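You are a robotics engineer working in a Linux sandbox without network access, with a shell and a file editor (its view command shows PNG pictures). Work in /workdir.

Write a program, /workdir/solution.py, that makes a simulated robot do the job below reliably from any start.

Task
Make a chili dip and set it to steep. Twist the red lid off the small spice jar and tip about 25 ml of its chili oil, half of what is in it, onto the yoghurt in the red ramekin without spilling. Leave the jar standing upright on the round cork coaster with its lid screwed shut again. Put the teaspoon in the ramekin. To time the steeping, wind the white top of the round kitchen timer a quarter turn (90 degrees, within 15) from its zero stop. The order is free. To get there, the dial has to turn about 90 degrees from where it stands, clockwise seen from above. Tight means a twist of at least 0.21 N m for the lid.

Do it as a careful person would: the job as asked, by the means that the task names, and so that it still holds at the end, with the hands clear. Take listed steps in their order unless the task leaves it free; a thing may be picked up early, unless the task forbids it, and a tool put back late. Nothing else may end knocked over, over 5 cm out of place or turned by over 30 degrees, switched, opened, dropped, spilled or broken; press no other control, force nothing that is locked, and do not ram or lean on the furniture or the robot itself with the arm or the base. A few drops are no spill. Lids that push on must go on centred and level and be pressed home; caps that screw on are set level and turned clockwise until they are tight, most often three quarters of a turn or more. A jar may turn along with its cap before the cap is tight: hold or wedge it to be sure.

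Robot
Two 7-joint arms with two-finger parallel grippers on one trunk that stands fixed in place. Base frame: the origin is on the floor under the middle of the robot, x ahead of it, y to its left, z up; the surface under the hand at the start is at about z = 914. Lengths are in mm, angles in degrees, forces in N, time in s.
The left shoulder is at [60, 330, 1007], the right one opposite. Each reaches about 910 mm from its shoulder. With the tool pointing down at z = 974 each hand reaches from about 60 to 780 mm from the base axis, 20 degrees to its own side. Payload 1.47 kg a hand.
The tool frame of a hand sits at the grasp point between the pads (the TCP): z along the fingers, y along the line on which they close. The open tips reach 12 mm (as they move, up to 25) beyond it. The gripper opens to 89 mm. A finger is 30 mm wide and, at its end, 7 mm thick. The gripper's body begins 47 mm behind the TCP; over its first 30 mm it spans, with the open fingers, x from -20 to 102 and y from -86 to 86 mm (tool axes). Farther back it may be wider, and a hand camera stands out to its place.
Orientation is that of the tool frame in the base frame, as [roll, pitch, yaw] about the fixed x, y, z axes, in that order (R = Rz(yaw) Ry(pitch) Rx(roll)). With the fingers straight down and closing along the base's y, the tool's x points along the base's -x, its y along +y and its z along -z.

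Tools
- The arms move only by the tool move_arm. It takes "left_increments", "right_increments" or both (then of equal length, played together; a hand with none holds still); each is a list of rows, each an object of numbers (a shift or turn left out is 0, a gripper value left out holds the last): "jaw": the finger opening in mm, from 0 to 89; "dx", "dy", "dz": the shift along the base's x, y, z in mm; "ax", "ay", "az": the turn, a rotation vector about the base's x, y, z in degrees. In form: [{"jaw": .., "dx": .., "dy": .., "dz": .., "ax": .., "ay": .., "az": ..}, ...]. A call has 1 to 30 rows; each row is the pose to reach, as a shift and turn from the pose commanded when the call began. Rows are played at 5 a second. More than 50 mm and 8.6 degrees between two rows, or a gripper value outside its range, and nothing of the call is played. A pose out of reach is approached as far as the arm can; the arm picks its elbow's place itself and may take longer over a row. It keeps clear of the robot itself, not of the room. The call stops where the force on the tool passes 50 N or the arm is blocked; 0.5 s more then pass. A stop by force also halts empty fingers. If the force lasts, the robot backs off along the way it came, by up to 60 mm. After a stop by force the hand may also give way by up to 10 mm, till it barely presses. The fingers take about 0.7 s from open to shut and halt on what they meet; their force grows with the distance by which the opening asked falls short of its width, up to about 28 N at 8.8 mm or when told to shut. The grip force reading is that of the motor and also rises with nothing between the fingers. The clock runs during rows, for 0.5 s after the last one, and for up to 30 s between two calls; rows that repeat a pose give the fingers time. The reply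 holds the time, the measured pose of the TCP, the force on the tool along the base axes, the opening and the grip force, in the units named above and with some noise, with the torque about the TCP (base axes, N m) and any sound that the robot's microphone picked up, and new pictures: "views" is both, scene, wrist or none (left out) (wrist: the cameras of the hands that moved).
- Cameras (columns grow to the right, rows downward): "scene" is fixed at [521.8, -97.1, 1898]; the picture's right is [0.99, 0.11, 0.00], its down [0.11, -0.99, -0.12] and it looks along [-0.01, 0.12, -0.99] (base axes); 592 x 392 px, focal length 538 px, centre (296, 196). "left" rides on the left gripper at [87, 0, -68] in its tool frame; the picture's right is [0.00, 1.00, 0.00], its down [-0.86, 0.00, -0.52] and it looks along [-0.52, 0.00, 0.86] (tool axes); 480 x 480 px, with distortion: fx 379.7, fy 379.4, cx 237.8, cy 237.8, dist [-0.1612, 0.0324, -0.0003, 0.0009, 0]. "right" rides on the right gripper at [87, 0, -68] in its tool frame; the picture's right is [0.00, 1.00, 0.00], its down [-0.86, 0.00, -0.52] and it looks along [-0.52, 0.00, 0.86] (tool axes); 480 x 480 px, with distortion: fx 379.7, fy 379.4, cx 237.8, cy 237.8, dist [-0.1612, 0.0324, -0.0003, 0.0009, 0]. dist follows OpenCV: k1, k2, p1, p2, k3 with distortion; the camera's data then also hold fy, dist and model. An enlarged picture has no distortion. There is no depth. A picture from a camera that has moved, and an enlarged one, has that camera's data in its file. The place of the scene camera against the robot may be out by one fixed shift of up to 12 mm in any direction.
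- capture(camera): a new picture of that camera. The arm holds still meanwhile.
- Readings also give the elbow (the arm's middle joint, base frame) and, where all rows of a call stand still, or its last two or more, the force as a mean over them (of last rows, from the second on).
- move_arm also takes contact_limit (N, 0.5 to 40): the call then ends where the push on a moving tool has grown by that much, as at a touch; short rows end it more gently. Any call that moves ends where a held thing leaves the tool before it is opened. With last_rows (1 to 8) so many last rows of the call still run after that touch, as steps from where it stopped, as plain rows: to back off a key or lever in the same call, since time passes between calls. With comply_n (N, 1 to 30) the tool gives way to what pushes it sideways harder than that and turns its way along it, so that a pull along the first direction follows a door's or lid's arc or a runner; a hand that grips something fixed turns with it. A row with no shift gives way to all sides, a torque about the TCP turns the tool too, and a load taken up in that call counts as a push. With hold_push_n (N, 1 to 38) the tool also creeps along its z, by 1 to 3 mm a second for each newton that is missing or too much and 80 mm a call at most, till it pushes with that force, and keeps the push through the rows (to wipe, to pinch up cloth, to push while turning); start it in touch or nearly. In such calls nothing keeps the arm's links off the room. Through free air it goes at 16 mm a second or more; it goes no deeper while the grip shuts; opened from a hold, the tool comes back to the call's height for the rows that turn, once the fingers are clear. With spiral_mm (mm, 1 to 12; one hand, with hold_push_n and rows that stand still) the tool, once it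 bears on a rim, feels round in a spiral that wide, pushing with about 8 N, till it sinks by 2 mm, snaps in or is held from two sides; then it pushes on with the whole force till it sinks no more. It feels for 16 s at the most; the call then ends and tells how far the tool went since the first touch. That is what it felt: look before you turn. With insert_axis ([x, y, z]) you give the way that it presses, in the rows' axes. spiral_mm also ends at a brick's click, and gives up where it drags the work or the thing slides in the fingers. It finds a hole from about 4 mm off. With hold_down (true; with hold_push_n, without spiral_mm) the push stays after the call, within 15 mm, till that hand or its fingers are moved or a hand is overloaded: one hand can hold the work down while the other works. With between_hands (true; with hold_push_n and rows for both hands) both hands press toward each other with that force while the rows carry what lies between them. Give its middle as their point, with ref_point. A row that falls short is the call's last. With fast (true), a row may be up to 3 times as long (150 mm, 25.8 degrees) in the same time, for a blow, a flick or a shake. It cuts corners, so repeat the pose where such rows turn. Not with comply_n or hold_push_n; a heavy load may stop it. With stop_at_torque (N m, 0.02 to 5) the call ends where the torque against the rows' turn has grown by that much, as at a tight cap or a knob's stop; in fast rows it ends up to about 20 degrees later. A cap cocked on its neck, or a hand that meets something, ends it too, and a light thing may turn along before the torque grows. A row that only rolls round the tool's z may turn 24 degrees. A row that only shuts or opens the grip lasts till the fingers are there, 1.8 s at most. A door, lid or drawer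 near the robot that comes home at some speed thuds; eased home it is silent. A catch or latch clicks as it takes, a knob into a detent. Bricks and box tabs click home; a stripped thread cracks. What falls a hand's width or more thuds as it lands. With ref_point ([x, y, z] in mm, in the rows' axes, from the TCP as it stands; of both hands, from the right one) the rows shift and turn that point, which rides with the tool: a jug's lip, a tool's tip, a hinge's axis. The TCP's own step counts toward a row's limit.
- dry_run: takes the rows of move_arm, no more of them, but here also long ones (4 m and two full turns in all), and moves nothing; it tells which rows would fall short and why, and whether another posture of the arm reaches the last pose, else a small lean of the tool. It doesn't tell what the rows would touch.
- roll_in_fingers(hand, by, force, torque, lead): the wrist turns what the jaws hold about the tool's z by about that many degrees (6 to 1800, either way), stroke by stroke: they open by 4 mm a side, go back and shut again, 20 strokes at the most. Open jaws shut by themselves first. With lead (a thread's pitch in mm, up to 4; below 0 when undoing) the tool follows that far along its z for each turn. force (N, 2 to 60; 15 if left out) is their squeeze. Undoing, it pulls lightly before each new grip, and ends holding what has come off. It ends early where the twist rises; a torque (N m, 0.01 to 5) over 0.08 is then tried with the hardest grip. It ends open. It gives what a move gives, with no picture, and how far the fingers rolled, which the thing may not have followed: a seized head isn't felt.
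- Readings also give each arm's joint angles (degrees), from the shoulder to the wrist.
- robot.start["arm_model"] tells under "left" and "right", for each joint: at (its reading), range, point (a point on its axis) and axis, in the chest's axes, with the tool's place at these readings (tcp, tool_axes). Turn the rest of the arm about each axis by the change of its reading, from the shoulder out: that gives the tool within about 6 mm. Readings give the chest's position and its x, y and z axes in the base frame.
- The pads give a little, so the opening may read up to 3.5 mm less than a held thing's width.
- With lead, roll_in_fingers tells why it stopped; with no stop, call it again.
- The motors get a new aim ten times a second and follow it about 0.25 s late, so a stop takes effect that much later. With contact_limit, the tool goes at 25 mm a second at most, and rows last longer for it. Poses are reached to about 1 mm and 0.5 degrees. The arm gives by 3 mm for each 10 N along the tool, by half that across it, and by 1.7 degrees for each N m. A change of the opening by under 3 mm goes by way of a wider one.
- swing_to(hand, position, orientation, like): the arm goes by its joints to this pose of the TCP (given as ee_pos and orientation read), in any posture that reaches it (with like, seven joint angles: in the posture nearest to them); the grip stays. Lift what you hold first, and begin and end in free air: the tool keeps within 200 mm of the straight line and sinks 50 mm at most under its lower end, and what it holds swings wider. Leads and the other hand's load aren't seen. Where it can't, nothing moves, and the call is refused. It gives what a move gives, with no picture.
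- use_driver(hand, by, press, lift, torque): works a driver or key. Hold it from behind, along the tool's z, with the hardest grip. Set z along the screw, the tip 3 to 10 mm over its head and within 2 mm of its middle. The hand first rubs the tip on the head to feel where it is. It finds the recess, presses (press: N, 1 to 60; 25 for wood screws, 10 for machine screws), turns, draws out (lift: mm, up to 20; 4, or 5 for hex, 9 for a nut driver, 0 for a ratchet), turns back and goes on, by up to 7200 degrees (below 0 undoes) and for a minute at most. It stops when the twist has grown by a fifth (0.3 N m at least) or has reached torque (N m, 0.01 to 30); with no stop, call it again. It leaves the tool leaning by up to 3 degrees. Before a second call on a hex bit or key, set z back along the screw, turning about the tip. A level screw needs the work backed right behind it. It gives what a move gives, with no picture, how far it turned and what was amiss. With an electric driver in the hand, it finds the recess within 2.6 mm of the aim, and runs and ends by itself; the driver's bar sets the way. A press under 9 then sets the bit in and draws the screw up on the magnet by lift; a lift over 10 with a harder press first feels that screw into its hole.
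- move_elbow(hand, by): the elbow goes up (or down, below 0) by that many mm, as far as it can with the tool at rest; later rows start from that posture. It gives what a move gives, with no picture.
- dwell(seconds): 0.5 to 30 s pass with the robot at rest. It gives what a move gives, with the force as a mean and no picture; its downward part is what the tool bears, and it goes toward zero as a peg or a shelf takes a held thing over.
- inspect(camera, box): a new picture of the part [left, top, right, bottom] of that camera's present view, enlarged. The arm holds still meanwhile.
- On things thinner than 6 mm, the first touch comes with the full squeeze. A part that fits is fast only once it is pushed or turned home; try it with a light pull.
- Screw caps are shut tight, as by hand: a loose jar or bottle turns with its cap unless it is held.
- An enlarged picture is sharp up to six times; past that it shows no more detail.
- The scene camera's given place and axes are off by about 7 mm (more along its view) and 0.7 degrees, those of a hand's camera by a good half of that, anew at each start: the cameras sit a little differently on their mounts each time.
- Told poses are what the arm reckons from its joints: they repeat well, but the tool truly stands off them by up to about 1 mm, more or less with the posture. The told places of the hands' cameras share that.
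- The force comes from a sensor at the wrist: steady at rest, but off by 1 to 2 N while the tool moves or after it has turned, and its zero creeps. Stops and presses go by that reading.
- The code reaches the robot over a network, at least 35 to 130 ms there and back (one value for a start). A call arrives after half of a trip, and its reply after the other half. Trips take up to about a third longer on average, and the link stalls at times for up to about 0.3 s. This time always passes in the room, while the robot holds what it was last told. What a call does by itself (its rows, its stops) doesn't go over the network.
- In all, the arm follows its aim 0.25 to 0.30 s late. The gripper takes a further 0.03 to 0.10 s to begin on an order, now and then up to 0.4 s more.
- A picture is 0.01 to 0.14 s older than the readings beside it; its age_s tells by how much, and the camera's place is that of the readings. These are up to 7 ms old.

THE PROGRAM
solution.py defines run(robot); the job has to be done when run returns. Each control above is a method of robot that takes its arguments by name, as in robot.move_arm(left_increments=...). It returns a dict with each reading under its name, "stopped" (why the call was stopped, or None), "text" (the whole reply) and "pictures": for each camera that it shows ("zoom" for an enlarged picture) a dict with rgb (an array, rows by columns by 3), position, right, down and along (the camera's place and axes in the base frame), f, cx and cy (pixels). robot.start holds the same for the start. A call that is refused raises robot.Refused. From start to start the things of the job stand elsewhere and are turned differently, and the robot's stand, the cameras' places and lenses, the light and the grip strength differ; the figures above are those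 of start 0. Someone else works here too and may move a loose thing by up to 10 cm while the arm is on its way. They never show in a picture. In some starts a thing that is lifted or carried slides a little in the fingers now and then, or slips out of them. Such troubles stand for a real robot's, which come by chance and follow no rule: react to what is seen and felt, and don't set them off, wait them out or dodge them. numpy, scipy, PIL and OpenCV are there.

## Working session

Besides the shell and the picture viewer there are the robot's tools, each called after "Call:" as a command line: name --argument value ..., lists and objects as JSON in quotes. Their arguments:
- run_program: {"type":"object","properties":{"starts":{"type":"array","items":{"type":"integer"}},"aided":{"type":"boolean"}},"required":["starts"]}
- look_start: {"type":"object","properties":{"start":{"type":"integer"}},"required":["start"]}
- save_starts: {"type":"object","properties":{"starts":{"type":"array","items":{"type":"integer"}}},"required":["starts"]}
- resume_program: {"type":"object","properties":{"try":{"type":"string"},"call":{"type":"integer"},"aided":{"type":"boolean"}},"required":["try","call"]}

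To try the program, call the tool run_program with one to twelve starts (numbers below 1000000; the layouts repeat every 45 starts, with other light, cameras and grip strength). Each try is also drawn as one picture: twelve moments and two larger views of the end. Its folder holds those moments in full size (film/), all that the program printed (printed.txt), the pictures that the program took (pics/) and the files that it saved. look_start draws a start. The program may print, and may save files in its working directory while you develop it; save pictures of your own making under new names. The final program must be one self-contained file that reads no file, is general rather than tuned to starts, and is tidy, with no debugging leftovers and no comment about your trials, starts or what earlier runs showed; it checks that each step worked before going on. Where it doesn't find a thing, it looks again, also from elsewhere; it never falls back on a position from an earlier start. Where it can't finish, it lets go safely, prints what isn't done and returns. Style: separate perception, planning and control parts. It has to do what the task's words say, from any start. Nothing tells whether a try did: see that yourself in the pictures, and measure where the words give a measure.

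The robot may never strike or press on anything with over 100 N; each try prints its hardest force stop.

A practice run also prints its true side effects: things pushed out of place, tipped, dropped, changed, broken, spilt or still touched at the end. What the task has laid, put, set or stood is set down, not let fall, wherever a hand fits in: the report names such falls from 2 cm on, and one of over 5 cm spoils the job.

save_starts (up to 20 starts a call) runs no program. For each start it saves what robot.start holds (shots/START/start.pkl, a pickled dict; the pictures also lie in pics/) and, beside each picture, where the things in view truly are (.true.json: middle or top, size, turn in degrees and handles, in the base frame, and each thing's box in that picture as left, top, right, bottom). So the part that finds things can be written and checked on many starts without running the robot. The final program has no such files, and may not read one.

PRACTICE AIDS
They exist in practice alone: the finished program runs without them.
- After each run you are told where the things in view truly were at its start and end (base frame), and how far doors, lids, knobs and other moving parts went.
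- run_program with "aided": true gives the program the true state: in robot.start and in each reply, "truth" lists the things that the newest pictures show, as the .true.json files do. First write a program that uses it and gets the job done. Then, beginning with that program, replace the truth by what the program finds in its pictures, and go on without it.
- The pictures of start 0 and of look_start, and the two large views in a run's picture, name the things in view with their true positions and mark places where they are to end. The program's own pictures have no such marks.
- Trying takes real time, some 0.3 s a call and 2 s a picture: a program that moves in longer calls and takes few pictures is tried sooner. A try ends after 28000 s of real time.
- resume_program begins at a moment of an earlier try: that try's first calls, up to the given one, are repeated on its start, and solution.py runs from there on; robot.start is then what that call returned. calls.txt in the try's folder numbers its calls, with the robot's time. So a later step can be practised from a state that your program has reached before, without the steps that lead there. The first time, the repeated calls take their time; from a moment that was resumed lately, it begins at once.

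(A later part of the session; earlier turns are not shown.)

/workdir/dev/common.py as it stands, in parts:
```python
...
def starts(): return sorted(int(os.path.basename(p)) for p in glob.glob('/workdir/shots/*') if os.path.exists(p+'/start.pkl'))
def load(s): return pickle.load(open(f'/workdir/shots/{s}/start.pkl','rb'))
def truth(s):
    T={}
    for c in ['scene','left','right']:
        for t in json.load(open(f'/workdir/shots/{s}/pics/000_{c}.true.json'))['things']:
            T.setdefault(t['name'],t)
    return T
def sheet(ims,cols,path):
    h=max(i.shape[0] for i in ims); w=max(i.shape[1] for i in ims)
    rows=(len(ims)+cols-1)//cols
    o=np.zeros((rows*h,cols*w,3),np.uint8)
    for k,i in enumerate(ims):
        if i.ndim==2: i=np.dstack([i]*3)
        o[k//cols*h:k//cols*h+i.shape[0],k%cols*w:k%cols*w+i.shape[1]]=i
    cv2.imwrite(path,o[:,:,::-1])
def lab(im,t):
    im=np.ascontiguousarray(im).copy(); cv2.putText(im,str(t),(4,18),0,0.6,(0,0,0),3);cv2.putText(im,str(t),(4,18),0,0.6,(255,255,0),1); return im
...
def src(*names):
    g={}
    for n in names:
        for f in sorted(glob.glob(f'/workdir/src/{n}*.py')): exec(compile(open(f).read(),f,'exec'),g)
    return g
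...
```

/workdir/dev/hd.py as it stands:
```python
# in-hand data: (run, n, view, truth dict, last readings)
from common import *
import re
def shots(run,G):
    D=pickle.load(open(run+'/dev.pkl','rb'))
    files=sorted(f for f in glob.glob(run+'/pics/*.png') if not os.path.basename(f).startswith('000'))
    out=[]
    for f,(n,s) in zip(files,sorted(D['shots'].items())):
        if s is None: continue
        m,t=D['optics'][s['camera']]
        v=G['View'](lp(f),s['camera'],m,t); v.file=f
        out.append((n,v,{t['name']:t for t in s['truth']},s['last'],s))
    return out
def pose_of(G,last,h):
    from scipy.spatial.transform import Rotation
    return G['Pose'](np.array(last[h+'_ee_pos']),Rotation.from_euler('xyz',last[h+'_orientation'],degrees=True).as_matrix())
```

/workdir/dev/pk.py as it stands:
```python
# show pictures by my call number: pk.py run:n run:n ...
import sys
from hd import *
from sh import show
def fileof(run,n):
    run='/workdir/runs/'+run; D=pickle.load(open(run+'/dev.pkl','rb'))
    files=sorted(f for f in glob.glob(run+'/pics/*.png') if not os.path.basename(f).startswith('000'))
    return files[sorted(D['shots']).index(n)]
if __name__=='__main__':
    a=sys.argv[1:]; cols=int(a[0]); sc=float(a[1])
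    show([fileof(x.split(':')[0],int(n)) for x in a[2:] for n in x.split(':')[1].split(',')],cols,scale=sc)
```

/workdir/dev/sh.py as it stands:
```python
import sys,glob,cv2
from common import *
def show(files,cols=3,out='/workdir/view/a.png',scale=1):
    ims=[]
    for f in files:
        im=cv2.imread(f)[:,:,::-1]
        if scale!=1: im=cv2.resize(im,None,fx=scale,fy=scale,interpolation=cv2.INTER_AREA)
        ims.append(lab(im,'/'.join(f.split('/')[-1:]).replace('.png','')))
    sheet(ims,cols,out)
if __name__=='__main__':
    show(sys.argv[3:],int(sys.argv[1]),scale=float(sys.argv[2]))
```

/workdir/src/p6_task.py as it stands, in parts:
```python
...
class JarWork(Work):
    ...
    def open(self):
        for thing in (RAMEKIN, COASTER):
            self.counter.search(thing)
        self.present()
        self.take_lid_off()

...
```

```bash
cd /workdir; echo == 3; sed -n '/^> wind/,$p' runs/019_start3/log.txt | cut -c1-260 | head -42; echo == 43; sed -n '/^> open/,/^> stand_on/p' runs/019_start43/log.txt | grep -v "dwell\|^< note" | cut -c1-200 | head -150
```

```text
== 3
> wind()
> turn_dial(96.00)
> approach(timer, (.,.))
< choose = (left,opt(40 P[519.2 309.3 975. ]y122s[0. 0.] w125 m197))
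   211 t398 l n12  p[519.4, 308.8, 1070.4] o[-179.9, 0.0, -57.6] F[-1.7, 0.2, -0.3] T[-0.15, -0.11, 0.03] w88.5 j7 -54.8
   213 capture left t399
      leaves 21.1
< note(timer) = P[517.7 308.4 914. ]y0z[ 0.   0.  57.3]
< note_near(timer) = P[517.7 308.4 914. ]y0z[ 0.   0.  57.3]
   214 t400 l n2  p[519.2, 309.0, 1070.6] o[-179.9, -0.1, -57.6] F[-1.8, 0.2, -0.1] T[-0.16, -0.12, 0.03] w88.5 j7 -54.9
   215 t403 l n14 {'contact_limit': 6.0} p[517.5, 308.5, 1003.5] o[-179.8, 0.0, -57.6] F[-0.5, -0.1, 0.3] T[0.01, -0.03, 0.02] w88.9 j7 -54.8
   217 capture left t404
      leaves 30.2
      MOVED round vase [730. 410. 994.] -> [735. 419. 995.] tilt 14
< note(timer) = P[517.5 308.5 914. ]y0z[ 0.   0.  57.3]
< note_near(timer) = P[517.5 308.5 914. ]y0z[ 0.   0.  57.3]
< approach = (left,P[517.5 308.5 975. ]y122s[0. 0.])
> grasp(left, P[517.5 308.5 975. ]y122s[0. 0.], dial, 62.00)
   218 t406 l n6 {'contact_limit': 6.0} p[517.0, 307.8, 985.2] o[-179.5, -0.1, -57.4] F[-0.7, -0.1, -0.3] T[-0.02, -0.02, 0.01] w88.5 j7 -54.3 stopped in row 6 (left hand): the force on the tool changed by as much as was asked; the commanded pose now lies on t
! grasp Trouble('the left hand met something at the dial')
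> withdraw()
   219 t407 l n2  p[517.2, 307.9, 985.3] o[-179.6, -0.1, -57.4] F[-0.8, -0.1, -0.2] T[-0.01, -0.06, 0.0] w88.5 j7 -54.3
   220 t409 l n7  p[516.4, 307.7, 1055.7] o[-179.6, -0.1, -57.4] F[-0.3, -0.1, 0.0] T[-0.01, 0.01, -0.01] w88.9 j7 -54.3
   221 t412 l n12  p[270.6, 400.6, 1250.4] o[179.7, 0.0, -110.2] F[-0.1, 0.4, 0.7] T[-0.05, -0.02, -0.03] w88.9 j7 -113.6
   222 t413 r n1  p[269.9, -400.6, 1250.4] o[-179.8, -0.1, 110.2] F[-4.0, -1.1, -0.6] T[0.17, -0.65, 0.02] w88.9 j7 -113.3
> wind()
> turn_dial(96.00)
> approach(timer, (.,.))
< choose = (left,opt(34 P[517.5 308.5 975. ]y122s[0. 0.] w125 m199))
   224 t417 l n12  p[517.7, 308.6, 1070.2] o[179.7, 0.1, -57.6] F[-1.3, 0.0, -0.1] T[-0.05, -0.06, 0.02] w88.5 j7 -54.8
   226 capture left t418
      leaves 19.1
      MOVED kitchen timer [518. 309. 931.] -> [527. 312. 931.] tilt 0
      timer yaw 10.0
      MOVED round vase [735. 419. 995.] -> [729. 415. 994.] tilt 10
< note(timer) = P[526.8 311.1 914. ]y0z[ 0.   0.  57.3]
< note_near(timer) = P[526.8 311.1 914. ]y0z[ 0.   0.  57.3]
   227 t419 l n2  p[517.6, 308.7, 1070.5] o[179.8, 0.1, -57.6] F[-0.8, -0.1, -0.2] T[-0.05, 0.01, 0.01] w88.5 j7 -54.8
   228 t420 l n14 {'contact_limit': 6.0} p[520.3, 309.7, 1053.9] o[-179.9, 0.3, -57.5] F[-1.2, -0.5, -0.1] T[0.02, -0.04, 0.01] w88.5 j7 -54.6 stopped in row 6 (left hand): the force on the tool changed by as much as was asked; the commanded pose now lies on t
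! approach Trouble('the left hand met something above the timer')
> withdraw()
   229 t421 l n2  p[519.5, 309.5, 1054.8] o[179.4, 0.0, -57.5] F[-0.9, -0.4, 0.3] T[0.0, 0.0, 0.01] w88.5 j7 -55.0
== 43
> open()
> present()
> fetch_lying()
> lift_lying(jar)
> approach(jar, (.,.))
< choose = (right,opt(0 P[270.8 173.8 940.6]y4s[0. 0.] w63 m133))
   44 t94 r n18  p[270.5, 173.5, 1069.8] o[-179.9, 0.1, -175.8] F[0.2, 0.1, 0.2] T[0.0, 0.03, -0.01] w88.7 j7 -113.2
   46 capture right t96
   47 t97 r n2  p[270.6, 173.2, 1070.1] o[-180.0, 0.1, -175.9] F[-0.1, -0.1, 0.3] T[0.02, -0.01, -0.01] w70.0 j7 -113.2
   48 t101 r n17 {'contact_limit': 6.0} p[271.5, 174.7, 990.3] o[-179.9, 0.1, -175.4] F[-0.2, 0.2, 0.4] T[-0.03, -0.04, 0.01] w70.0 j7 -113.2
   50 capture right t102
< approach = (right,P[277.1 174.5 940.6]y4s[0. 0.])
> grasp(right, P[277.1 174.5 940.6]y4s[0. 0.], jar, 42.00)
   51 t105 r n11 {'contact_limit': 6.0} p[276.8, 174.5, 940.1] o[-179.8, 0.0, -175.9] F[-0.2, 0.1, 0.0] T[0.0, -0.02, -0.01] w70.0 j7 -112.4
   52 t107 r n3  p[276.8, 174.6, 940.4] o[-179.9, 0.1, -175.9] F[0.0, 0.3, 0.3] T[-0.03, 0.0, 0.0] w41.1 j7 -112.4
< lift_lying = right
   53 t112 r n24  p[400.2, -80.4, 1160.1] o[180.0, 45.1, 171.9] F[0.0, -0.3, -1.9] T[0.06, -0.06, 0.02] w41.1 j7 -110.6
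   54 t117 r n21  p[500.3, 40.5, 1105.0] o[79.2, 90.0, 71.4] F[-0.1, -0.1, -1.6] T[0.06, -0.01, -0.03] w41.1 j7 -51.7
   56 capture right t118
      SLID spice jar in right off [ 7.6  0.5 -1.6] tilt 0 expected 0
< refit_held jar [48.   0.   5.1] -> None
> take_lid_off()
> grip_lid_squarely(82.00)
> reach_for_lid()
   57 t122 l n14  p[505.6, 39.4, 1210.7] o[-177.5, -1.4, -98.0] F[-2.5, -0.3, 0.0] T[0.12, -0.33, -0.02] w70.0 j7 -69.1
   58 t125 l n9 {'contact_limit': 6.0} p[505.2, 39.4, 1165.9] o[180.0, -0.1, -97.9] F[0.0, -0.4, 0.0] T[0.06, 0.0, 0.0] w70.0 j7 -68.7
   59 t126 l n2  p[505.5, 39.7, 1165.7] o[180.0, -0.1, -97.9] F[-0.1, -0.1, 0.1] T[0.01, -0.01, 0.0] w70.0 j7 -68.7
   62 t130 l n3  p[504.9, 39.4, 1165.8] o[179.8, 0.0, -97.9] F[-1.0, 1.1, 0.7] T[0.04, 0.02, 0.0] w39.3 j7 -68.7
   64 t132 l n1  p[504.9, 39.4, 1165.9] o[179.8, 0.0, -97.9] F[-1.2, 1.4, 0.7] T[0.07, -0.01, 0.01] w39.3 j7 -68.7
> grip_lid_squarely(-8.00)
> reach_for_lid()
   66 t135 l n2  p[504.9, 39.4, 1165.8] o[179.8, 0.0, -97.9] F[-0.2, -0.1, 0.2] T[0.02, -0.03, 0.0] w58.0 j7 -68.7
   67 t138 l n15  p[504.5, 39.4, 1165.8] o[179.9, 0.0, 172.1] F[2.6, 0.2, 0.0] T[-0.12, 0.35, 0.03] w58.0 j7 -156.9
   70 t142 l n3  p[504.7, 39.8, 1165.9] o[179.9, 0.0, 172.1] F[2.3, 0.5, 0.4] T[-0.08, 0.33, 0.06] w38.8 j7 -156.9
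   72 t150 l n24  p[504.1, 39.8, 1168.8] o[-180.0, 0.1, 97.0] F[0.2, 0.4, 0.3] T[0.01, 0.0, 0.0] w38.8 j7 119.8
   73 t152 l n10 {'contact_limit': 7.0} p[504.1, 39.7, 1193.6] o[-180.0, 0.1, 97.0] F[-0.1, -0.2, 0.0] T[0.03, -0.01, 0.01] w38.8 j7 119.4
> pour()
   74 t156 l n16  p[369.8, 329.8, 1099.9] o[179.7, 0.1, 69.9] F[-0.6, 0.1, 0.0] T[0.0, -0.09, 0.0] w38.8 j7 105.0
   75 t161 r n21  p[399.7, -79.9, 1159.7] o[179.9, 44.8, 172.1] F[0.2, -0.1, -2.0] T[0.02, -0.05, -0.03] w41.1 j7 -111.3
> approach(ramekin, (.))
< choose = (right,opt(0 P[ 404.3  -25.4 1060.5]y1s[  0. -35.] w41 m266))
   77 t165 r n13  p[404.3, -25.1, 1060.0] o[-179.8, 35.0, -179.0] F[0.2, 0.1, -1.6] T[0.01, 0.0, -0.03] w41.1 j7 -114.2
   79 capture right t166
      SLID spice jar in right off [7.2 0.  0.3] tilt 55 expected 55
      SLID lid in left off [-0.8  0.2  7.1] tilt 0 expected 0
< approach = (right,P[ 407.6  -25.1 1060.5]y1s[  0. -35.])
   81 capture right t167
      SLID spice jar in right off [7.2 0.  0.3] tilt 55 expected 55
      SLID lid in left off [-0.8  0.2  7.1] tilt 0 expected 0
   82 inspect right t167
      SLID spice jar in right off [7.2 0.  0.3] tilt 55 expected 55
      SLID lid in left off [-0.8  0.2  7.1] tilt 0 expected 0
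< read_level = 17.80
> tip(0.87, 81.00)
   83 t170 r n12  p[352.5, -26.4, 988.2] o[179.8, 23.9, -179.3] F[0.2, -0.2, -2.1] T[0.05, -0.03, 0.01] w41.1 j7 -115.4
   84 t175 r n20  p[353.6, -25.9, 993.3] o[179.9, 9.0, -179.0] F[0.3, 0.1, -1.9] T[-0.01, 0.01, 0.0] w41.1 j7 -129.0
   86 t185 r n10  p[351.6, -25.9, 989.5] o[179.8, 23.3, -179.2] F[0.2, -0.2, -1.7] T[0.03, 0.0, -0.01] w41.1 j7 -116.1
   88 t188 r n1  p[351.9, -25.7, 988.9] o[-180.0, 23.9, -179.1] F[0.2, -0.1, -1.7] T[0.03, -0.01, -0.01] w41.1 j7 -115.4
   89 t191 r n12  p[404.7, -25.7, 1060.5] o[-179.8, 35.1, -179.0] F[0.2, 0.0, -1.8] T[0.03, -0.03, -0.02] w41.1 j7 -114.3
   91 capture right t192
      SLID spice jar in right off [7.3 0.6 0.1] tilt 55 expected 55
      SLID lid in left off [-0.9  0.2  7. ] tilt 0 expected 0
   92 inspect right t192
      SLID spice jar in right off [7.3 0.6 0.1] tilt 55 expected 55
      SLID lid in left off [-0.9  0.2  7. ] tilt 0 expected 0
! read_level Trouble('the ramekin is not where it was')
> withdraw()
> pour()
   93 t193 l n1  p[370.0, 329.8, 1099.9] o[179.7, 0.1, 69.9] F[-0.6, 0.0, -0.3] T[0.03, -0.08, 0.0] w38.8 j7 105.0
> approach(ramekin, (.))
< choose = (right,opt(0 P[ 407.7  -25.3 1060.5]y1s[  0. -35.] w41 m264))
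   95 t194 r n1  p[408.1, -25.3, 1060.0] o[-179.8, 35.1, -179.0] F[-0.1, -0.1, -2.0] T[0.04, -0.08, -0.01] w41.1 j7 -114.4
   97 capture right t195
      SLID spice jar in right off [6.7 0.2 0.1] tilt 55 expected 55
      SLID lid in left off [-0.9  0.2  7. ] tilt 0 expected 0
< approach = (right,P[ 408.   -25.  1060.5]y1s[  0. -35.])
   99 capture right t197
      SLID spice jar in right off [6.7 0.2 0.1] tilt 55 expected 55
      SLID lid in left off [-0.9  0.2  7. ] tilt 0 expected 0
   100 inspect right t197
      SLID spice jar in right off [6.7 0.2 0.1] tilt 55 expected 55
      SLID lid in left off [-0.9  0.2  7. ] tilt 0 expected 0
< read_level = 22.10
> tip(0.61, 83.73)
   101 t200 r n12  p[352.1, -25.5, 989.2] o[-179.9, 23.8, -179.3] F[0.4, -0.3, -2.1] T[0.07, -0.01, 0.01] w41.1 j7 -115.4
   102 t205 r n20  p[354.9, -25.8, 994.9] o[179.9, 6.2, -179.6] F[0.3, 0.0, -1.9] T[0.0, 0.01, 0.0] w41.1 j7 -130.5
   104 t215 r n10  p[352.4, -25.5, 989.4] o[-180.0, 22.9, -179.4] F[-0.1, -0.1, -1.5] T[0.03, -0.04, -0.01] w41.1 j7 -116.2
   106 t217 r n1  p[352.4, -25.6, 988.8] o[179.9, 24.1, -179.5] F[0.0, -0.1, -1.9] T[0.03, -0.05, -0.01] w41.1 j7 -114.9
   107 t220 r n12  p[407.0, -25.7, 1060.2] o[-179.7, 35.2, -179.1] F[-0.1, -0.2, -1.9] T[0.03, -0.08, 0.0] w41.1 j7 -114.1
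   109 capture right t222
      SLID spice jar in right off [6.6 0.6 0.3] tilt 55 expected 55
      SLID lid in left off [-0.9  0.2  7. ] tilt 0 expected 0
   110 inspect right t222
      SLID spice jar in right off [6.6 0.6 0.3] tilt 55 expected 55
      SLID lid in left off [-0.9  0.2  7. ] tilt 0 expected 0
< read_level = 23.40
> shut()
> present()
   111 t225 r n13  p[399.3, -79.9, 1160.0] o[-179.7, 45.0, 172.0] F[-0.4, -0.2, -1.8] T[0.02, -0.11, 0.0] w41.1 j7 -110.9
   112 t230 r n21  p[499.4, 40.4, 1104.8] o[27.1, 89.8, 19.2] F[-0.4, -0.2, -1.9] T[0.03, -0.1, 0.0] w41.1 j7 -51.6
   114 capture right t231
      SLID spice jar in right off [ 8.   0.1 -0.7] tilt 0 expected 0
      SLID lid in left off [-1.   0.2  7. ] tilt 0 expected 0
< refit_held jar [48.   0.   5.1] -> [53.2 -0.   7.3]
> seat_lid()
   115 t235 l n16  p[506.0, 39.7, 1261.3] o[170.7, 7.5, 96.4] F[-0.2, -0.2, -0.6] T[0.01, -0.03, 0.01] w38.8 j7 120.4
   117 capture left t236
      SLID spice jar in right off [ 2.8  0.1 -3. ] tilt 0 expected 0
      SLID lid in left off [-0.7  0.   7.9] tilt 12 expected 12
< refit_held lid [  0.2  -0.  108.9] -> [ -3.7  -0.  120.2]
   118 t238 l n5  p[505.8, 44.2, 1199.7] o[-179.9, -0.1, 97.1] F[-0.3, -0.4, -0.2] T[0.06, -0.03, 0.01] w38.8 j7 118.5
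   120 t243 l n17 {'contact_limit': 4.0} p[506.2, 43.4, 1178.9] o[-180.0, 0.2, 97.0] F[-0.1, 0.0, 0.8] T[-0.03, 0.02, 0.0] w38.8 j7 117.7 stopped in row 17 (left hand): the force on the tool changed b
   121 t246 l n12 {'hold_push_n': 6.0} p[505.3, 44.1, 1177.1] o[179.9, 0.5, 97.0] F[0.7, -0.8, 6.3] T[-0.09, 0.07, 0.01] w38.8 j7 117.8
   122 t250 l n16 {'hold_push_n': 5.0, 'stop_at_torque': 0.3} p[505.0, 36.3, 1177.7] o[-179.6, -1.2, -93.0] F[-1.6, -0.1, 5.0] T[0.04, 0.09, 0.03] w38.8 j7 -63.9
> tighten_lid()
> grip_lid_squarely(172.00)
> reach_for_lid()
   123 t252 l n4  p[507.3, 40.3, 1198.6] o[-178.3, -0.8, -98.0] F[0.0, -0.1, -0.2] T[0.02, 0.0, 0.0] w69.5 j7 -69.2
   124 t255 l n9 {'contact_limit': 6.0} p[507.4, 39.7, 1154.4] o[179.7, 0.1, -98.0] F[0.1, 0.1, 0.1] T[0.0, 0.02, 0.01] w69.5 j7 -68.7
   125 t258 l n15  p[507.7, 40.0, 1155.8] o[179.7, 0.2, -7.9] F[-1.7, 0.3, 0.1] T[0.0, -0.23, -0.01] w69.5 j7 18.9
   127 t260 l n1  p[506.2, 39.0, 1158.5] o[-179.8, 0.1, -7.9] F[-1.3, -0.1, 0.0] T[0.06, -0.18, -0.01] w69.5 j7 19.1
   130 t268 l n3  p[504.9, 37.2, 1161.8] o[179.2, -0.2, -8.1] F[-1.4, -4.2, 3.4] T[-0.28, -0.03, 0.16] w42.0 j7 19.1
   132 t270 l n1  p[505.0, 36.7, 1161.6] o[179.2, -0.2, -8.1] F[-0.9, -2.9, 3.3] T[-0.29, -0.09, 0.14] w42.0 j7 19.2
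   134 t272 l n1  p[505.2, 36.1, 1161.7] o[179.3, -0.2, -8.1] F[-0.6, -2.2, 4.5] T[-0.34, -0.05, 0.12] w42.0 j7 19.2
   136 t275 l n1  p[505.6, 35.6, 1162.4] o[179.3, -0.3, -8.1] F[-0.9, -2.3, 4.6] T[-0.3, -0.12, 0.12] w42.0 j7 19.3
   138 t277 l n1  p[505.9, 35.2, 1162.7] o[179.4, -0.3, -8.0] F[-0.5, -1.4, 5.0] T[-0.24, -0.06, 0.11] w42.0 j7 19.3
< twist = 0.12
   140 t279 l n29 {'stop_at_torque': 0.2} p[505.3, 34.8, 1163.3] o[179.1, -0.3, -9.2] F[-0.3, 0.5, 1.5] T[-0.26, -0.03, -0.11] w42.3 j7 18.3 stopped in row 2 (left hand): the torque grew by the amount
< twist = -0.04
   142 t281 l n2  p[505.0, 35.0, 1163.3] o[179.2, -0.5, -12.4] F[-1.8, 1.7, 0.9] T[-0.22, 0.04, 0.27] w42.3 j7 15.3
< twist = 0.22
   144 t284 l n2  p[505.0, 34.9, 1163.5] o[179.1, -0.3, -16.7] F[-3.4, 1.4, 0.8] T[-0.17, 0.09, 0.22] w42.3 j7 11.0
< twist = 0.15
   146 t286 l n2  p[504.5, 35.0, 1162.9] o[179.1, -0.4, -20.6] F[-4.4, 1.6, 1.5] T[-0.14, 0.14, 0.18] w42.3 j7 7.3
< twist = 0.13
   148 t289 l n2  p[504.7, 34.7, 1163.3] o[179.2, -0.5, -24.6] F[-4.5, 2.0, 1.4] T[-0.11, 0.13, 0.15] w42.3 j7 3.4
< twist = 0.11
   150 t291 l n2  p[504.5, 35.0, 1162.9] o[179.3, -0.4, -28.9] F[-3.8, 1.4, 1.6] T[0.01, 0.17, 0.09] w42.3 j7 -0.7
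< twist = 0.04
   152 t293 l n2  p[504.2, 35.0, 1162.9] o[179.6, -0.3, -32.7] F[-3.9, 2.0, 1.3] T[-0.03, 0.1, 0.04] w42.3 j7 -4.4
< twist = 0.03
   154 t296 l n2  p[504.1, 35.4, 1163.3] o[179.6, -0.4, -36.9] F[-4.1, 1.2, 0.9] T[-0.02, 0.1, 0.04] w42.3 j7 -8.5
< twist = 0.03
   156 t298 l n2  p[504.1, 35.0, 1163.3] o[179.5, -0.7, -40.7] F[-4.4, 1.6, 1.2] T[0.01, 0.12, 0.05] w42.3 j7 -12.1
> grip_lid_squarely(172.00)
> reach_for_lid()
   157 t300 l n2  p[504.4, 35.3, 1163.4] o[179.4, -0.5, -40.7] F[-0.1, -0.3, 0.4] T[0.04, -0.03, 0.0] w58.0 j7 -12.2
   158 t302 l n7  p[506.6, 35.1, 1157.6] o[-179.6, 0.0, -7.6] F[-0.2, -0.2, -0.8] T[0.04, -0.02, 0.0] w58.0 j7 20.4
   161 t306 l n3  p[506.4, 35.2, 1158.0] o[-179.5, 0.0, -7.6] F[-0.4, 2.5, 0.8] T[0.04, -0.07, -0.01] w42.3 j7 20.4
   162 t308 l n2  p[506.2, 34.7, 1157.9] o[-179.5, 0.0, -7.6] F[-0.1, -0.2, 0.2] T[0.03, -0.01, 0.0] w57.6 j7 20.4
```

```bash
cd /workdir && for d in $(grep -l spiral_mm runs/018_*/log.txt); do echo == $d; sed -n '/^> seat_lid/,/^> tighten/p' $d | cut -c1-330 | awk '!/held|SLID/ || !s[substr($0,1,40)]++' | cut -c1-300; done; grep -h "refit_held" -B2 runs/019_start{3,6,10,13,20}/log.txt | grep -v "capture\|^--" | cut -c1-90; cd dev; python3 pk.py 3 1 019_start3:213,217,226 019_start43:56,114,117
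```

```text
== runs/018_start11/log.txt
> seat_lid()
   109 t218 l n16  p[503.3, 39.9, 1196.9] o[179.8, 0.4, 96.8] F[-0.4, -0.2, 0.2] T[0.03, -0.07, 0.0] w38.7 j7 121.1
      held spice jar in right off [-0.1  0.1 -0.8] tilt 0 expected 0
      held lid in left off [ 1.2 -0.2  0.7] tilt 0 expected 0
   111 capture left t219
      held lid in left off [ 1.  -0.1  0.8] tilt 0 expected 0
   112 t222 l n17 {'contact_limit': 4.0} p[503.0, 39.6, 1182.3] o[179.8, 0.4, 96.8] F[0.5, -0.3, 0.5] T[0.04, 0.08, 0.0] w38.7 j7 121.5 stopped in row 14 (left hand): the force on the tool changed by as much as was asked; the commanded pose now lies on the row's line, as far along as the tool go
      held spice jar in right off [ 0.   0.2 -0.8] tilt 0 expected 0
      held lid in left off [ 0.5 -0.   0.1] tilt 0 expected 0
   113 t225 l n12 {'hold_push_n': 6.0} p[502.8, 40.0, 1181.5] o[179.8, 0.3, 96.8] F[0.7, -0.9, 6.0] T[-0.05, 0.11, 0.02] w38.7 j7 121.6
      held spice jar in right off [ 0.3  0.2 -0.5] tilt 0 expected 0
      held lid in left off [1.1 0.3 0.3] tilt 0 expected 0
   114 t232 l n3 {'hold_push_n': 9.0, 'spiral_mm': 5.0} p[501.4, 39.4, 1170.2] o[179.6, 0.1, 96.5] F[1.2, -0.7, 3.6] T[0.05, 0.05, 0.01] w38.7 j7 122.0 the left tool went since the first touch: [-1.5, -0.8, -11.3] stopped in row 3 (left hand): it sank and bears again, or is held from two sides; the 
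   115 t236 l n16 {'hold_push_n': 5.0, 'stop_at_torque': 0.3} p[500.9, 39.8, 1165.4] o[-179.4, 0.1, -93.5] F[-0.1, 1.4, 3.9] T[0.1, 0.01, 0.04] w38.7 j7 -62.5
      held spice jar in right off [ 0.7  0.1 -0.3] tilt 0 expected 0
      held lid in left off [-0.2  0.1  0.2] tilt 0 expected 1
> tighten_lid()
== runs/018_start12/log.txt
> seat_lid()
   109 t222 l n16  p[502.6, 39.8, 1196.5] o[179.5, 0.3, 97.0] F[0.1, -0.1, -0.1] T[0.03, 0.01, 0.01] w38.4 j7 126.8
      held spice jar in right off [-0.   0.1  0.4] tilt 0 expected 0
      held lid in left off [0.2 0.3 0.3] tilt 1 expected 1
   111 capture left t223
      held lid in left off [-0.1  0.2  0.4] tilt 1 expected 1
   112 t226 l n17 {'contact_limit': 4.0} p[503.2, 39.8, 1182.5] o[-180.0, 0.3, 97.0] F[-0.3, 0.0, 0.6] T[-0.01, -0.04, 0.0] w38.4 j7 126.8 stopped in row 13 (left hand): the force on the tool changed by as much as was asked; the commanded pose now lies on the row's line, as far along as the tool go
      held spice jar in right off [0.3 0.3 0.3] tilt 0 expected 0
      held lid in left off [0.2 0.8 0.3] tilt 0 expected 0
   113 t229 l n12 {'hold_push_n': 6.0} p[502.8, 40.0, 1181.1] o[179.9, 0.4, 97.0] F[0.4, -0.5, 6.4] T[-0.04, 0.06, 0.0] w38.4 j7 126.9
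      held spice jar in right off [ 0.2 -0.9  0.5] tilt 0 expected 0
      held lid in left off [ 0.1  0.2 -0.1] tilt 0 expected 0
   114 t239 l n3 {'hold_push_n': 9.0, 'spiral_mm': 5.0} p[501.7, 38.5, 1170.3] o[-179.9, -0.3, 96.4] F[0.5, -0.1, 2.0] T[0.0, 0.02, 0.0] w38.4 j7 126.8 the left tool went since the first touch: [-1.1, -1.3, -10.8] stopped in row 3 (left hand): it sank and bears again, or is held from two sides; the 
   115 t242 l n16 {'hold_push_n': 5.0, 'stop_at_torque': 0.3} p[501.6, 39.4, 1165.9] o[179.8, 0.4, -93.5] F[0.2, 0.4, 3.9] T[0.21, 0.01, 0.04] w38.4 j7 -59.3
      held spice jar in right off [ 0.4 -0.   0.3] tilt 0 expected 0
      held lid in left off [-0.5 -0.4 -0.3] tilt 0 expected 0
> tighten_lid()
== runs/018_start43/log.txt
> seat_lid()
   106 t223 l n16  p[505.4, 38.4, 1194.4] o[179.6, 0.4, 96.9] F[-0.5, 0.2, -0.2] T[-0.03, -0.06, 0.0] w38.8 j7 115.4
      SLID spice jar in right off [ 5.9  0.5 -1.1] tilt 0 expected 0
      SLID lid in left off [0.7 0.5 6.2] tilt 1 expected 1
   108 capture left t224
      SLID spice jar in right off [ 6.8  0.6 -1. ] tilt 0 expected 0
      SLID lid in left off [0.4 0.7 6.3] tilt 1 expected 1
   109 t228 l n17 {'contact_limit': 4.0} p[505.3, 39.2, 1178.4] o[-180.0, 0.2, 96.9] F[0.5, -0.6, 0.6] T[0.06, 0.05, 0.0] w38.8 j7 115.1 stopped in row 14 (left hand): the force on the tool changed by as much as was asked; the commanded pose now lies on the row's line, as far along as the tool go
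      SLID spice jar in right off [ 6.   0.4 -1.2] tilt 0 expected 0
      SLID lid in left off [ 0.9 -0.2  6.2] tilt 0 expected 0
   110 t231 l n12 {'hold_push_n': 6.0} p[504.9, 39.5, 1177.4] o[180.0, 0.3, 96.8] F[0.1, -0.7, 6.1] T[0.03, 0.16, 0.01] w38.8 j7 115.1
      SLID spice jar in right off [ 6.3  0.7 -0.9] tilt 0 expected 0
      SLID lid in left off [0.6 0.2 6.2] tilt 0 expected 0
   111 t235 l n3 {'hold_push_n': 9.0, 'spiral_mm': 5.0} p[505.1, 40.6, 1164.6] o[-179.4, 0.9, 97.1] F[0.1, -1.5, 2.2] T[0.05, 0.04, -0.02] w38.8 j7 115.2 the left tool went since the first touch: [0.3, 1.0, -13.0] stopped in row 3 (left hand): it sank and bears again, or is held from two sides; the 
   112 t238 l n16 {'hold_push_n': 5.0, 'stop_at_torque': 0.3} p[504.8, 41.6, 1160.2] o[179.6, -0.9, -92.9] F[0.6, -0.2, 4.4] T[0.07, 0.08, 0.03] w38.8 j7 -65.6
      SLID spice jar in right off [ 6.4  0.5 -1.1] tilt 1 expected 1
      SLID lid in left off [0.3 0.6 6. ] tilt 1 expected 1
> tighten_lid()
      held spice jar in right off [-0.2 -0.1 -0.9] tilt 0 expected 0
< refit_held jar [45.  0.  3.] -> [44.7  0.   0.8]
      held spice jar in right off [ 0.6 -0.2  2.3] tilt 0 expected 0
      held lid in left off [-0.8 -0.5  0.1] tilt 0 expected 0
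< refit_held jar [44.7  0.   0.8] -> [45.1  0.   1. ]
      held spice jar in right off [ 0.7 -0.2  2.3] tilt 0 expected 0
      held lid in left off [ 0.1  0.3 -0.4] tilt 14 expected 14
< refit_held lid [  0.1   0.  108.6] -> [ -4.2   0.  112.8]
      held spice jar in right off [-0.3  0.   2. ] tilt 1 expected 0
< refit_held jar [44.7  0.   0.8] -> [45.   0.   0.4]
      held spice jar in right off [ 0.7 -0.4  0.7] tilt 1 expected 0
< refit_held jar [45.  0.  3.] -> [45.9  0.   2. ]
      held spice jar in right off [-0.1 -0.4  2.3] tilt 1 expected 0
      held lid in left off [ 0.  -0.1 -1.9] tilt 0 expected 0
< refit_held jar [45.9  0.   2. ] -> [46.3  0.   3.7]
      held spice jar in right off [-0.5 -0.4  0.6] tilt 1 expected 0
      held lid in left off [ 0.  -0.4 -1.1] tilt 13 expected 13
< refit_held lid [ -0.    0.  108.9] -> [ -3.9   0.  111.7]
      held spice jar in right off [ 0.1 -0.6 -0.1] tilt 0 expected 0
< refit_held jar [46.3  0.   3.7] -> [47.   0.   2.5]
      held spice jar in right off [ 0.9  0.2 -0. ] tilt 0 expected 0
< refit_held jar [45.  0.  3.] -> [46.9  0.   0.6]
      SLID spice jar in right off [-1.8 -0.1  2.4] tilt 1 expected 0
      held lid in left off [ 0.4 -0.4 -2.3] tilt 0 expected 0
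< refit_held jar [46.9  0.   0.6] -> [45.5  0.   3.3]
      held spice jar in right off [-0.4 -0.2 -0.4] tilt 1 expected 0
      held lid in left off [ 0.3  0.4 -1.9] tilt 14 expected 14
< refit_held lid [ -0.    0.  109.2] -> [ -2.4   0.  111. ]
      held spice jar in right off [-0.3  0.3  0.3] tilt 0 expected 0
< refit_held jar [45.5  0.   3.3] -> [46.6  0.   0.5]
      held spice jar in right off [ 0.5  0.3 -0.7] tilt 0 expected 0
< refit_held jar [45.  0.  3.] -> [46.3  0.   1.5]
      held spice jar in right off [-0.7  0.1  1. ] tilt 0 expected 0
      held lid in left off [ 0.1  0.1 -1.7] tilt 0 expected 0
< refit_held jar [46.3  0.   1.5] -> [46.   0.   1.3]
      held spice jar in right off [-0.7  0.1  1. ] tilt 0 expected 0
      held lid in left off [ 0.3  0.2 -1.2] tilt 13 expected 13
< refit_held lid [ -0.1   0.  108.9] -> [ -2.5   0.  111.5]
      held spice jar in right off [-1.3 -0.1  0.8] tilt 0 expected 0
< refit_held jar [46.3  0.   1.5] -> [46.2  0.   1.5]
      held spice jar in right off [ 0.5 -0.5 -0.2] tilt 0 expected 0
< refit_held jar [45.  0.  3.] -> [46.3  0.   1.1]
      held spice jar in right off [-0.6 -0.6  2.1] tilt 0 expected 0
      held lid in left off [ 0.4 -0.3 -1.8] tilt 0 expected 0
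< refit_held jar [46.3  0.   1.1] -> [46.2  0.   2.4]
      held spice jar in right off [-0.5 -0.6  0.8] tilt 0 expected 0
      held lid in left off [ 0.5 -0.1 -1.2] tilt 13 expected 13
< refit_held lid [ -0.1  -0.  109. ] -> [ -2.6   0.  111.1]
      held spice jar in right off [-1.  -0.9  0.9] tilt 0 expected 0
< refit_held jar [46.2  0.   2.4] -> [45.8 -0.   3.2]
```

View /workdir/view/a.png

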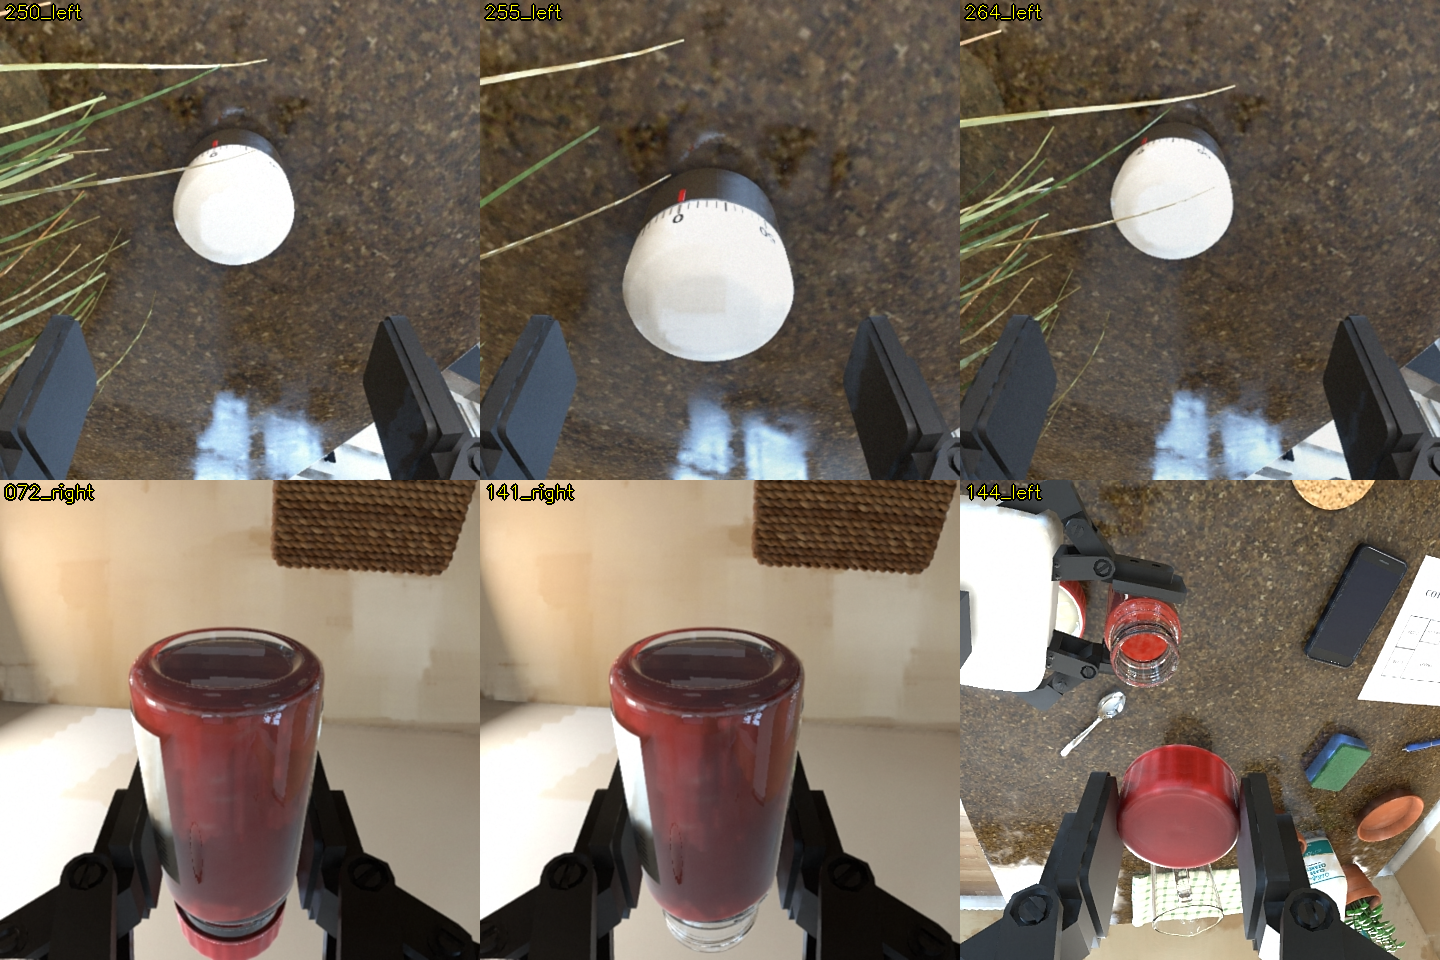

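```bash
cd /workdir/dev && cat > t14.py <<'EOF'
from common import *
from hd import *
np.set_printoptions(precision=0,suppress=True,linewidth=200)
D=pickle.load(open('/workdir/runs/019_start3/dev.pkl','rb'))
L={}
for n,s in sorted(D['shots'].items()):
    if s and n<45:
        for t in s['truth']:
            if 'grass' in t['name']: L[tuple(t['pivot'])+tuple(t['axis'])]=t
            if 'vase' in t['name']: V=t
print(V)
for k,t in sorted(L.items(),key=lambda kt:np.arctan2(kt[1]['centre'][1]-410,-(kt[1]['centre'][0]-730))):
    d=np.array(t['centre'])-t['pivot']; print(t['centre'],t['pivot'],'bearing %.0f len %.0f elev %.0f'%(np.degrees(np.arctan2(d[1],d[0])),np.linalg.norm(d),np.degrees(np.arctan2(d[2],np.hypot(d[0],d[1])))),t.get('size'))
c=D['clutter']; print('tall',len(c[c[:,3]>1060]),c[c[:,3]>1060].min(0),c[c[:,3]>1060].max(0))
rows=[]
for s in starts():
    if s>44: continue
    T=truth(s); A=[t for c in ['scene','left','right'] for t in json.load(open(f'/workdir/shots/{s}/pics/000_{c}.true.json'))['things']]
    ref=[t for t in A if 'grass' in t['name'] and abs(t['axis'][0]-0.31)<0.02 and abs(t['axis'][1]+0.95)<0.02]
    if 'succulent' in T: v=np.array(T['succulent']['centre'][:2])+[130,730]
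    elif ref: v=np.array(ref[0]['pivot'][:2])+[27,7]
    else: print(s,'?'); continue
    d={k:round(float(np.linalg.norm(np.array(T[k]['centre'][:2])-v))) for k in ('kitchen timer','spice jar','coaster','ramekin','teaspoon') if k in T}
    near={k[-5:]:(x,round(float(np.degrees(np.arctan2(*(np.array(T[k]['centre'][:2])-v)[::-1]))))) for k,x in d.items() if x<345}
    if near: print(s,v,near)
EOF
python3 t14.py; cd /workdir; grep -c "leaves" runs/018*/log.txt runs/019*/log.txt | grep -v ":0"; grep -h "vase" runs/018*/log.txt runs/019*/log.txt | head; ls runs/019_start3/film
```

```text
runs/018_start1/log.txt:1
runs/018_start11/log.txt:1
runs/018_start12/log.txt:1
runs/018_start13/log.txt:1
runs/018_start20/log.txt:1
runs/018_start3/log.txt:1
runs/018_start43/log.txt:1
runs/018_start5/log.txt:1
runs/018_start6/log.txt:1
runs/018_start7/log.txt:1
runs/019_start10/log.txt:19
runs/019_start3/log.txt:5
      MOVED round vase [730. 410. 994.] -> [735. 419. 995.] tilt 14
      MOVED round vase [735. 419. 995.] -> [729. 415. 994.] tilt 10
      MOVED round vase [729. 415. 994.] -> [734. 411. 995.] tilt 12
00_0s.png
01_29s.png
02_52s.png
03_79s.png
04_104s.png
05_129s.png
06_161s.png
07_207s.png
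08_260s.png
09_323s.png
10_382s.png
11_455s.pngTraceback (most recent call last):
  File "/workdir/dev/t14.py", line 11, in <module>
    print(V)
          ^
NameError: name 'V' is not defined
```

View /workdir/runs/019_start3/film.png

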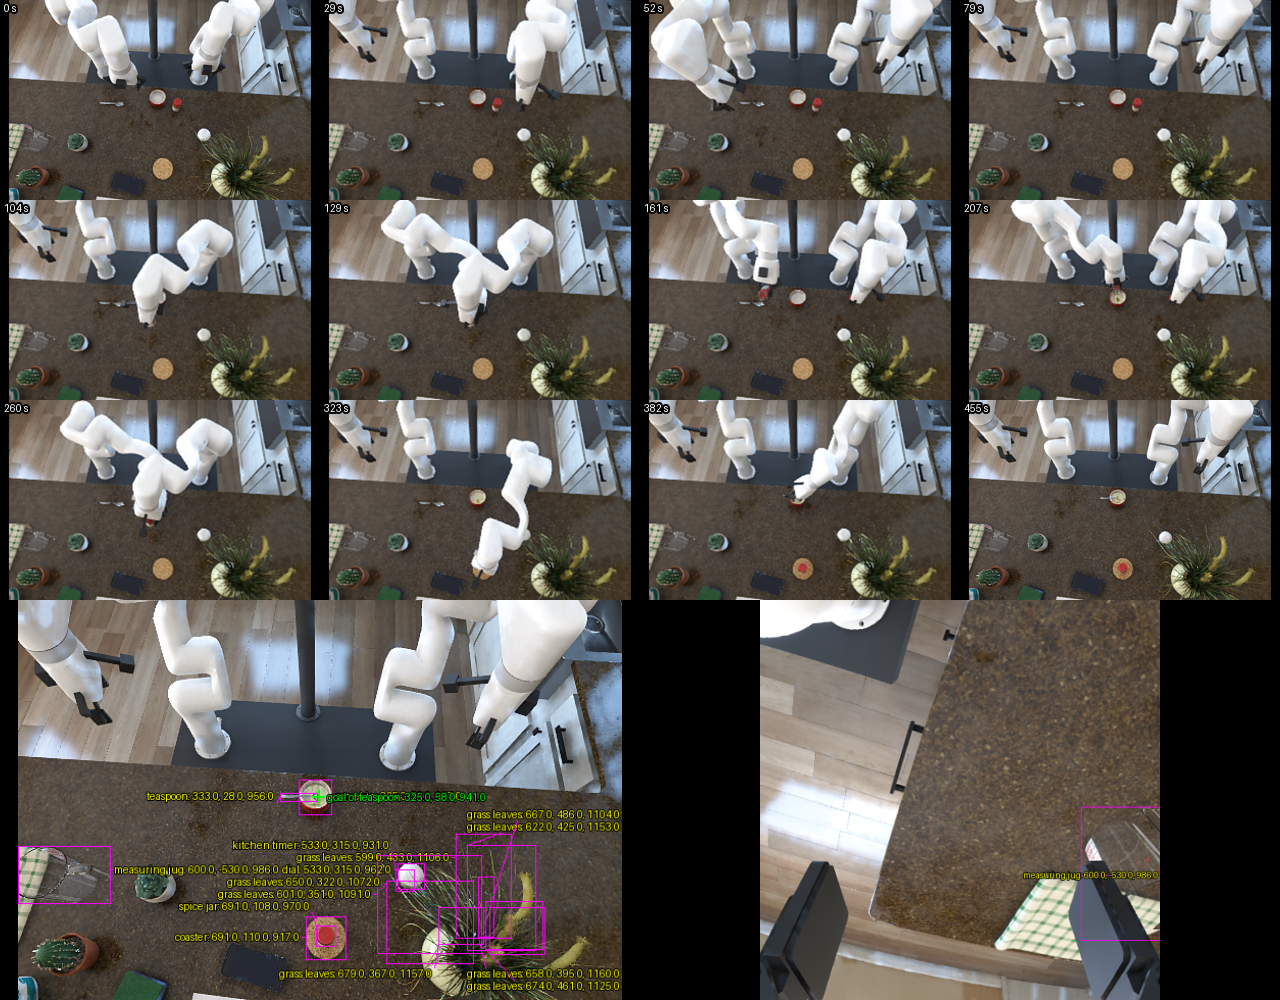

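```bash
cd /workdir/dev && sed -i 's/if s and n<45:/if s and n<210:/; s/^print(V)/print(globals().get("V"))/' t14.py && python3 t14.py
```

```text
None
[790.0, 388.0, 1125.0] [733.0, 403.0, 1067.0] bearing -15 len 83 elev 45 None
[734.0, 339.0, 1118.0] [727.0, 395.0, 1067.0] bearing -83 len 76 elev 42 None
[730.0, 333.0, 1124.0] [718.0, 392.0, 1067.0] bearing -79 len 83 elev 43 None
[644.0, 327.0, 1073.0] [709.0, 395.0, 1067.0] bearing -134 len 94 elev 4 None
[596.0, 358.0, 1092.0] [703.0, 403.0, 1067.0] bearing -157 len 119 elev 12 None
[621.0, 431.0, 1154.0] [703.0, 413.0, 1067.0] bearing 168 len 121 elev 46 None
[668.0, 490.0, 1105.0] [709.0, 421.0, 1067.0] bearing 121 len 89 elev 25 None
[721.0, 471.0, 1179.0] [718.0, 424.0, 1067.0] bearing 86 len 121 elev 67 None
tall 278 [ 560. -480.   12. 1064.] [ 800.  480.   12. 1088.]
1 [730. 410.] {'aster': (266, -105)}
3 [730. 410.] {'timer': (235, -155), 'aster': (303, -97)}
5 [730. 410.] {'aster': (226, -111)}
6 [730. 410.] {'e jar': (269, -126)}
7 [780. 460.] {'aster': (262, -113)}
8 [780. 410.] {'aster': (323, -110)}
9 ?
10 [730. 410.] {'aster': (301, -144)}
11 [780. 410.] {'timer': (281, -169)}
12 [730. 410.] {'aster': (246, -116)}
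14 [730. 360.] {'aster': (313, -120)}
15 [730. 460.] {'aster': (315, -133)}
16 [730. 360.] {'aster': (205, -98)}
17 [730. 360.] {'aster': (263, -106)}
18 [730. 460.] {'timer': (234, -159)}
19 [780. 410.] {'spoon': (331, -118)}
20 [780. 410.] {'aster': (291, -89)}
21 [730. 410.] {'aster': (309, -116)}
22 [730. 460.] {'timer': (307, -136)}
23 [730. 410.] {'aster': (262, -113)}Traceback (most recent call last):
  File "/workdir/dev/t14.py", line 19, in <module>
    ref=[t for t in A if 'grass' in t['name'] and abs(t['axis'][0]-0.31)<0.02 and abs(t['axis'][1]+0.95)<0.02]
                                                      ~^^^^^^^^
KeyError: 'axis'
```

```bash
cd /workdir/dev && sed -i "s/if 'grass' in t\['name'\] and abs/if 'grass' in t['name'] and 'axis' in t and abs/" t14.py && python3 t14.py | tail -n +30; cat > t15.py <<'EOF'
from hd import *
import sys
G=src('p0','p1','p2','p3','p4'); globals().update({k:v for k,v in G.items() if not k.startswith('__')})
import matplotlib; 
EOF
python3 - <<'EOF'
import sys; sys.path.insert(0,'/workdir/dev')
from hd import *
G=src('p0','p1','p2','p3','p4')
S=[x for x in shots('/workdir/runs/019_start3',G)][:12]
D=pickle.load(open('/workdir/runs/019_start3/dev.pkl','rb')); c=D['clutter']
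im=np.zeros((800,1200,3),np.uint8)
for x,y,r,z in c:
    k=(z-914)/175; cv2.rectangle(im,(int(600-y-5),int(1000-x-5)),(int(600-y+5),int(1000-x+5)),(int(255*k),int(120),int(255*(1-k))),-1)
for n,p in dict(timer=(518,309),vase=(730,410),coaster=(691,110)).items(): cv2.circle(im,(600-p[1],1000-p[0]),31,(255,255,255),2)
ims=[lab(v.rgb,n) for n,v,*_ in S[:6]]
sheet(ims,3,'/workdir/view/a.png'); cv2.imwrite('/workdir/view/b.png',cv2.resize(im[:,:,::-1],None,fx=0.6,fy=0.6))
EOF
```

```text
23 [730. 410.] {'aster': (262, -113)}
24 [730. 360.] {'e jar': (237, -108)}
26 [730. 460.] {'aster': (245, -125)}
27 [730. 410.] {'timer': (272, -129)}
28 [730. 410.] {'timer': (323, -141)}
30 [730. 360.] {'timer': (288, -160), 'e jar': (243, -127)}
31 [730. 360.] {'aster': (250, -116)}
32 [730. 410.] {'timer': (255, -151), 'e jar': (330, -128), 'aster': (229, -114)}
33 [780. 410.] {'aster': (283, -133)}
34 [730. 460.] {'timer': (338, -156), 'aster': (294, -115)}
36 [780. 460.] {'aster': (273, -128)}
37 [730. 410.] {'timer': (234, -153), 'aster': (304, -112)}
38 [730. 360.] {'aster': (204, -89)}
39 [780. 410.] {'timer': (220, -114)}
40 [780. 360.] {'aster': (317, -113)}
42 [730. 460.] {'timer': (342, -151)}
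43 [730. 460.] {'timer': (341, -155), 'aster': (312, -97)}
44 ?
```

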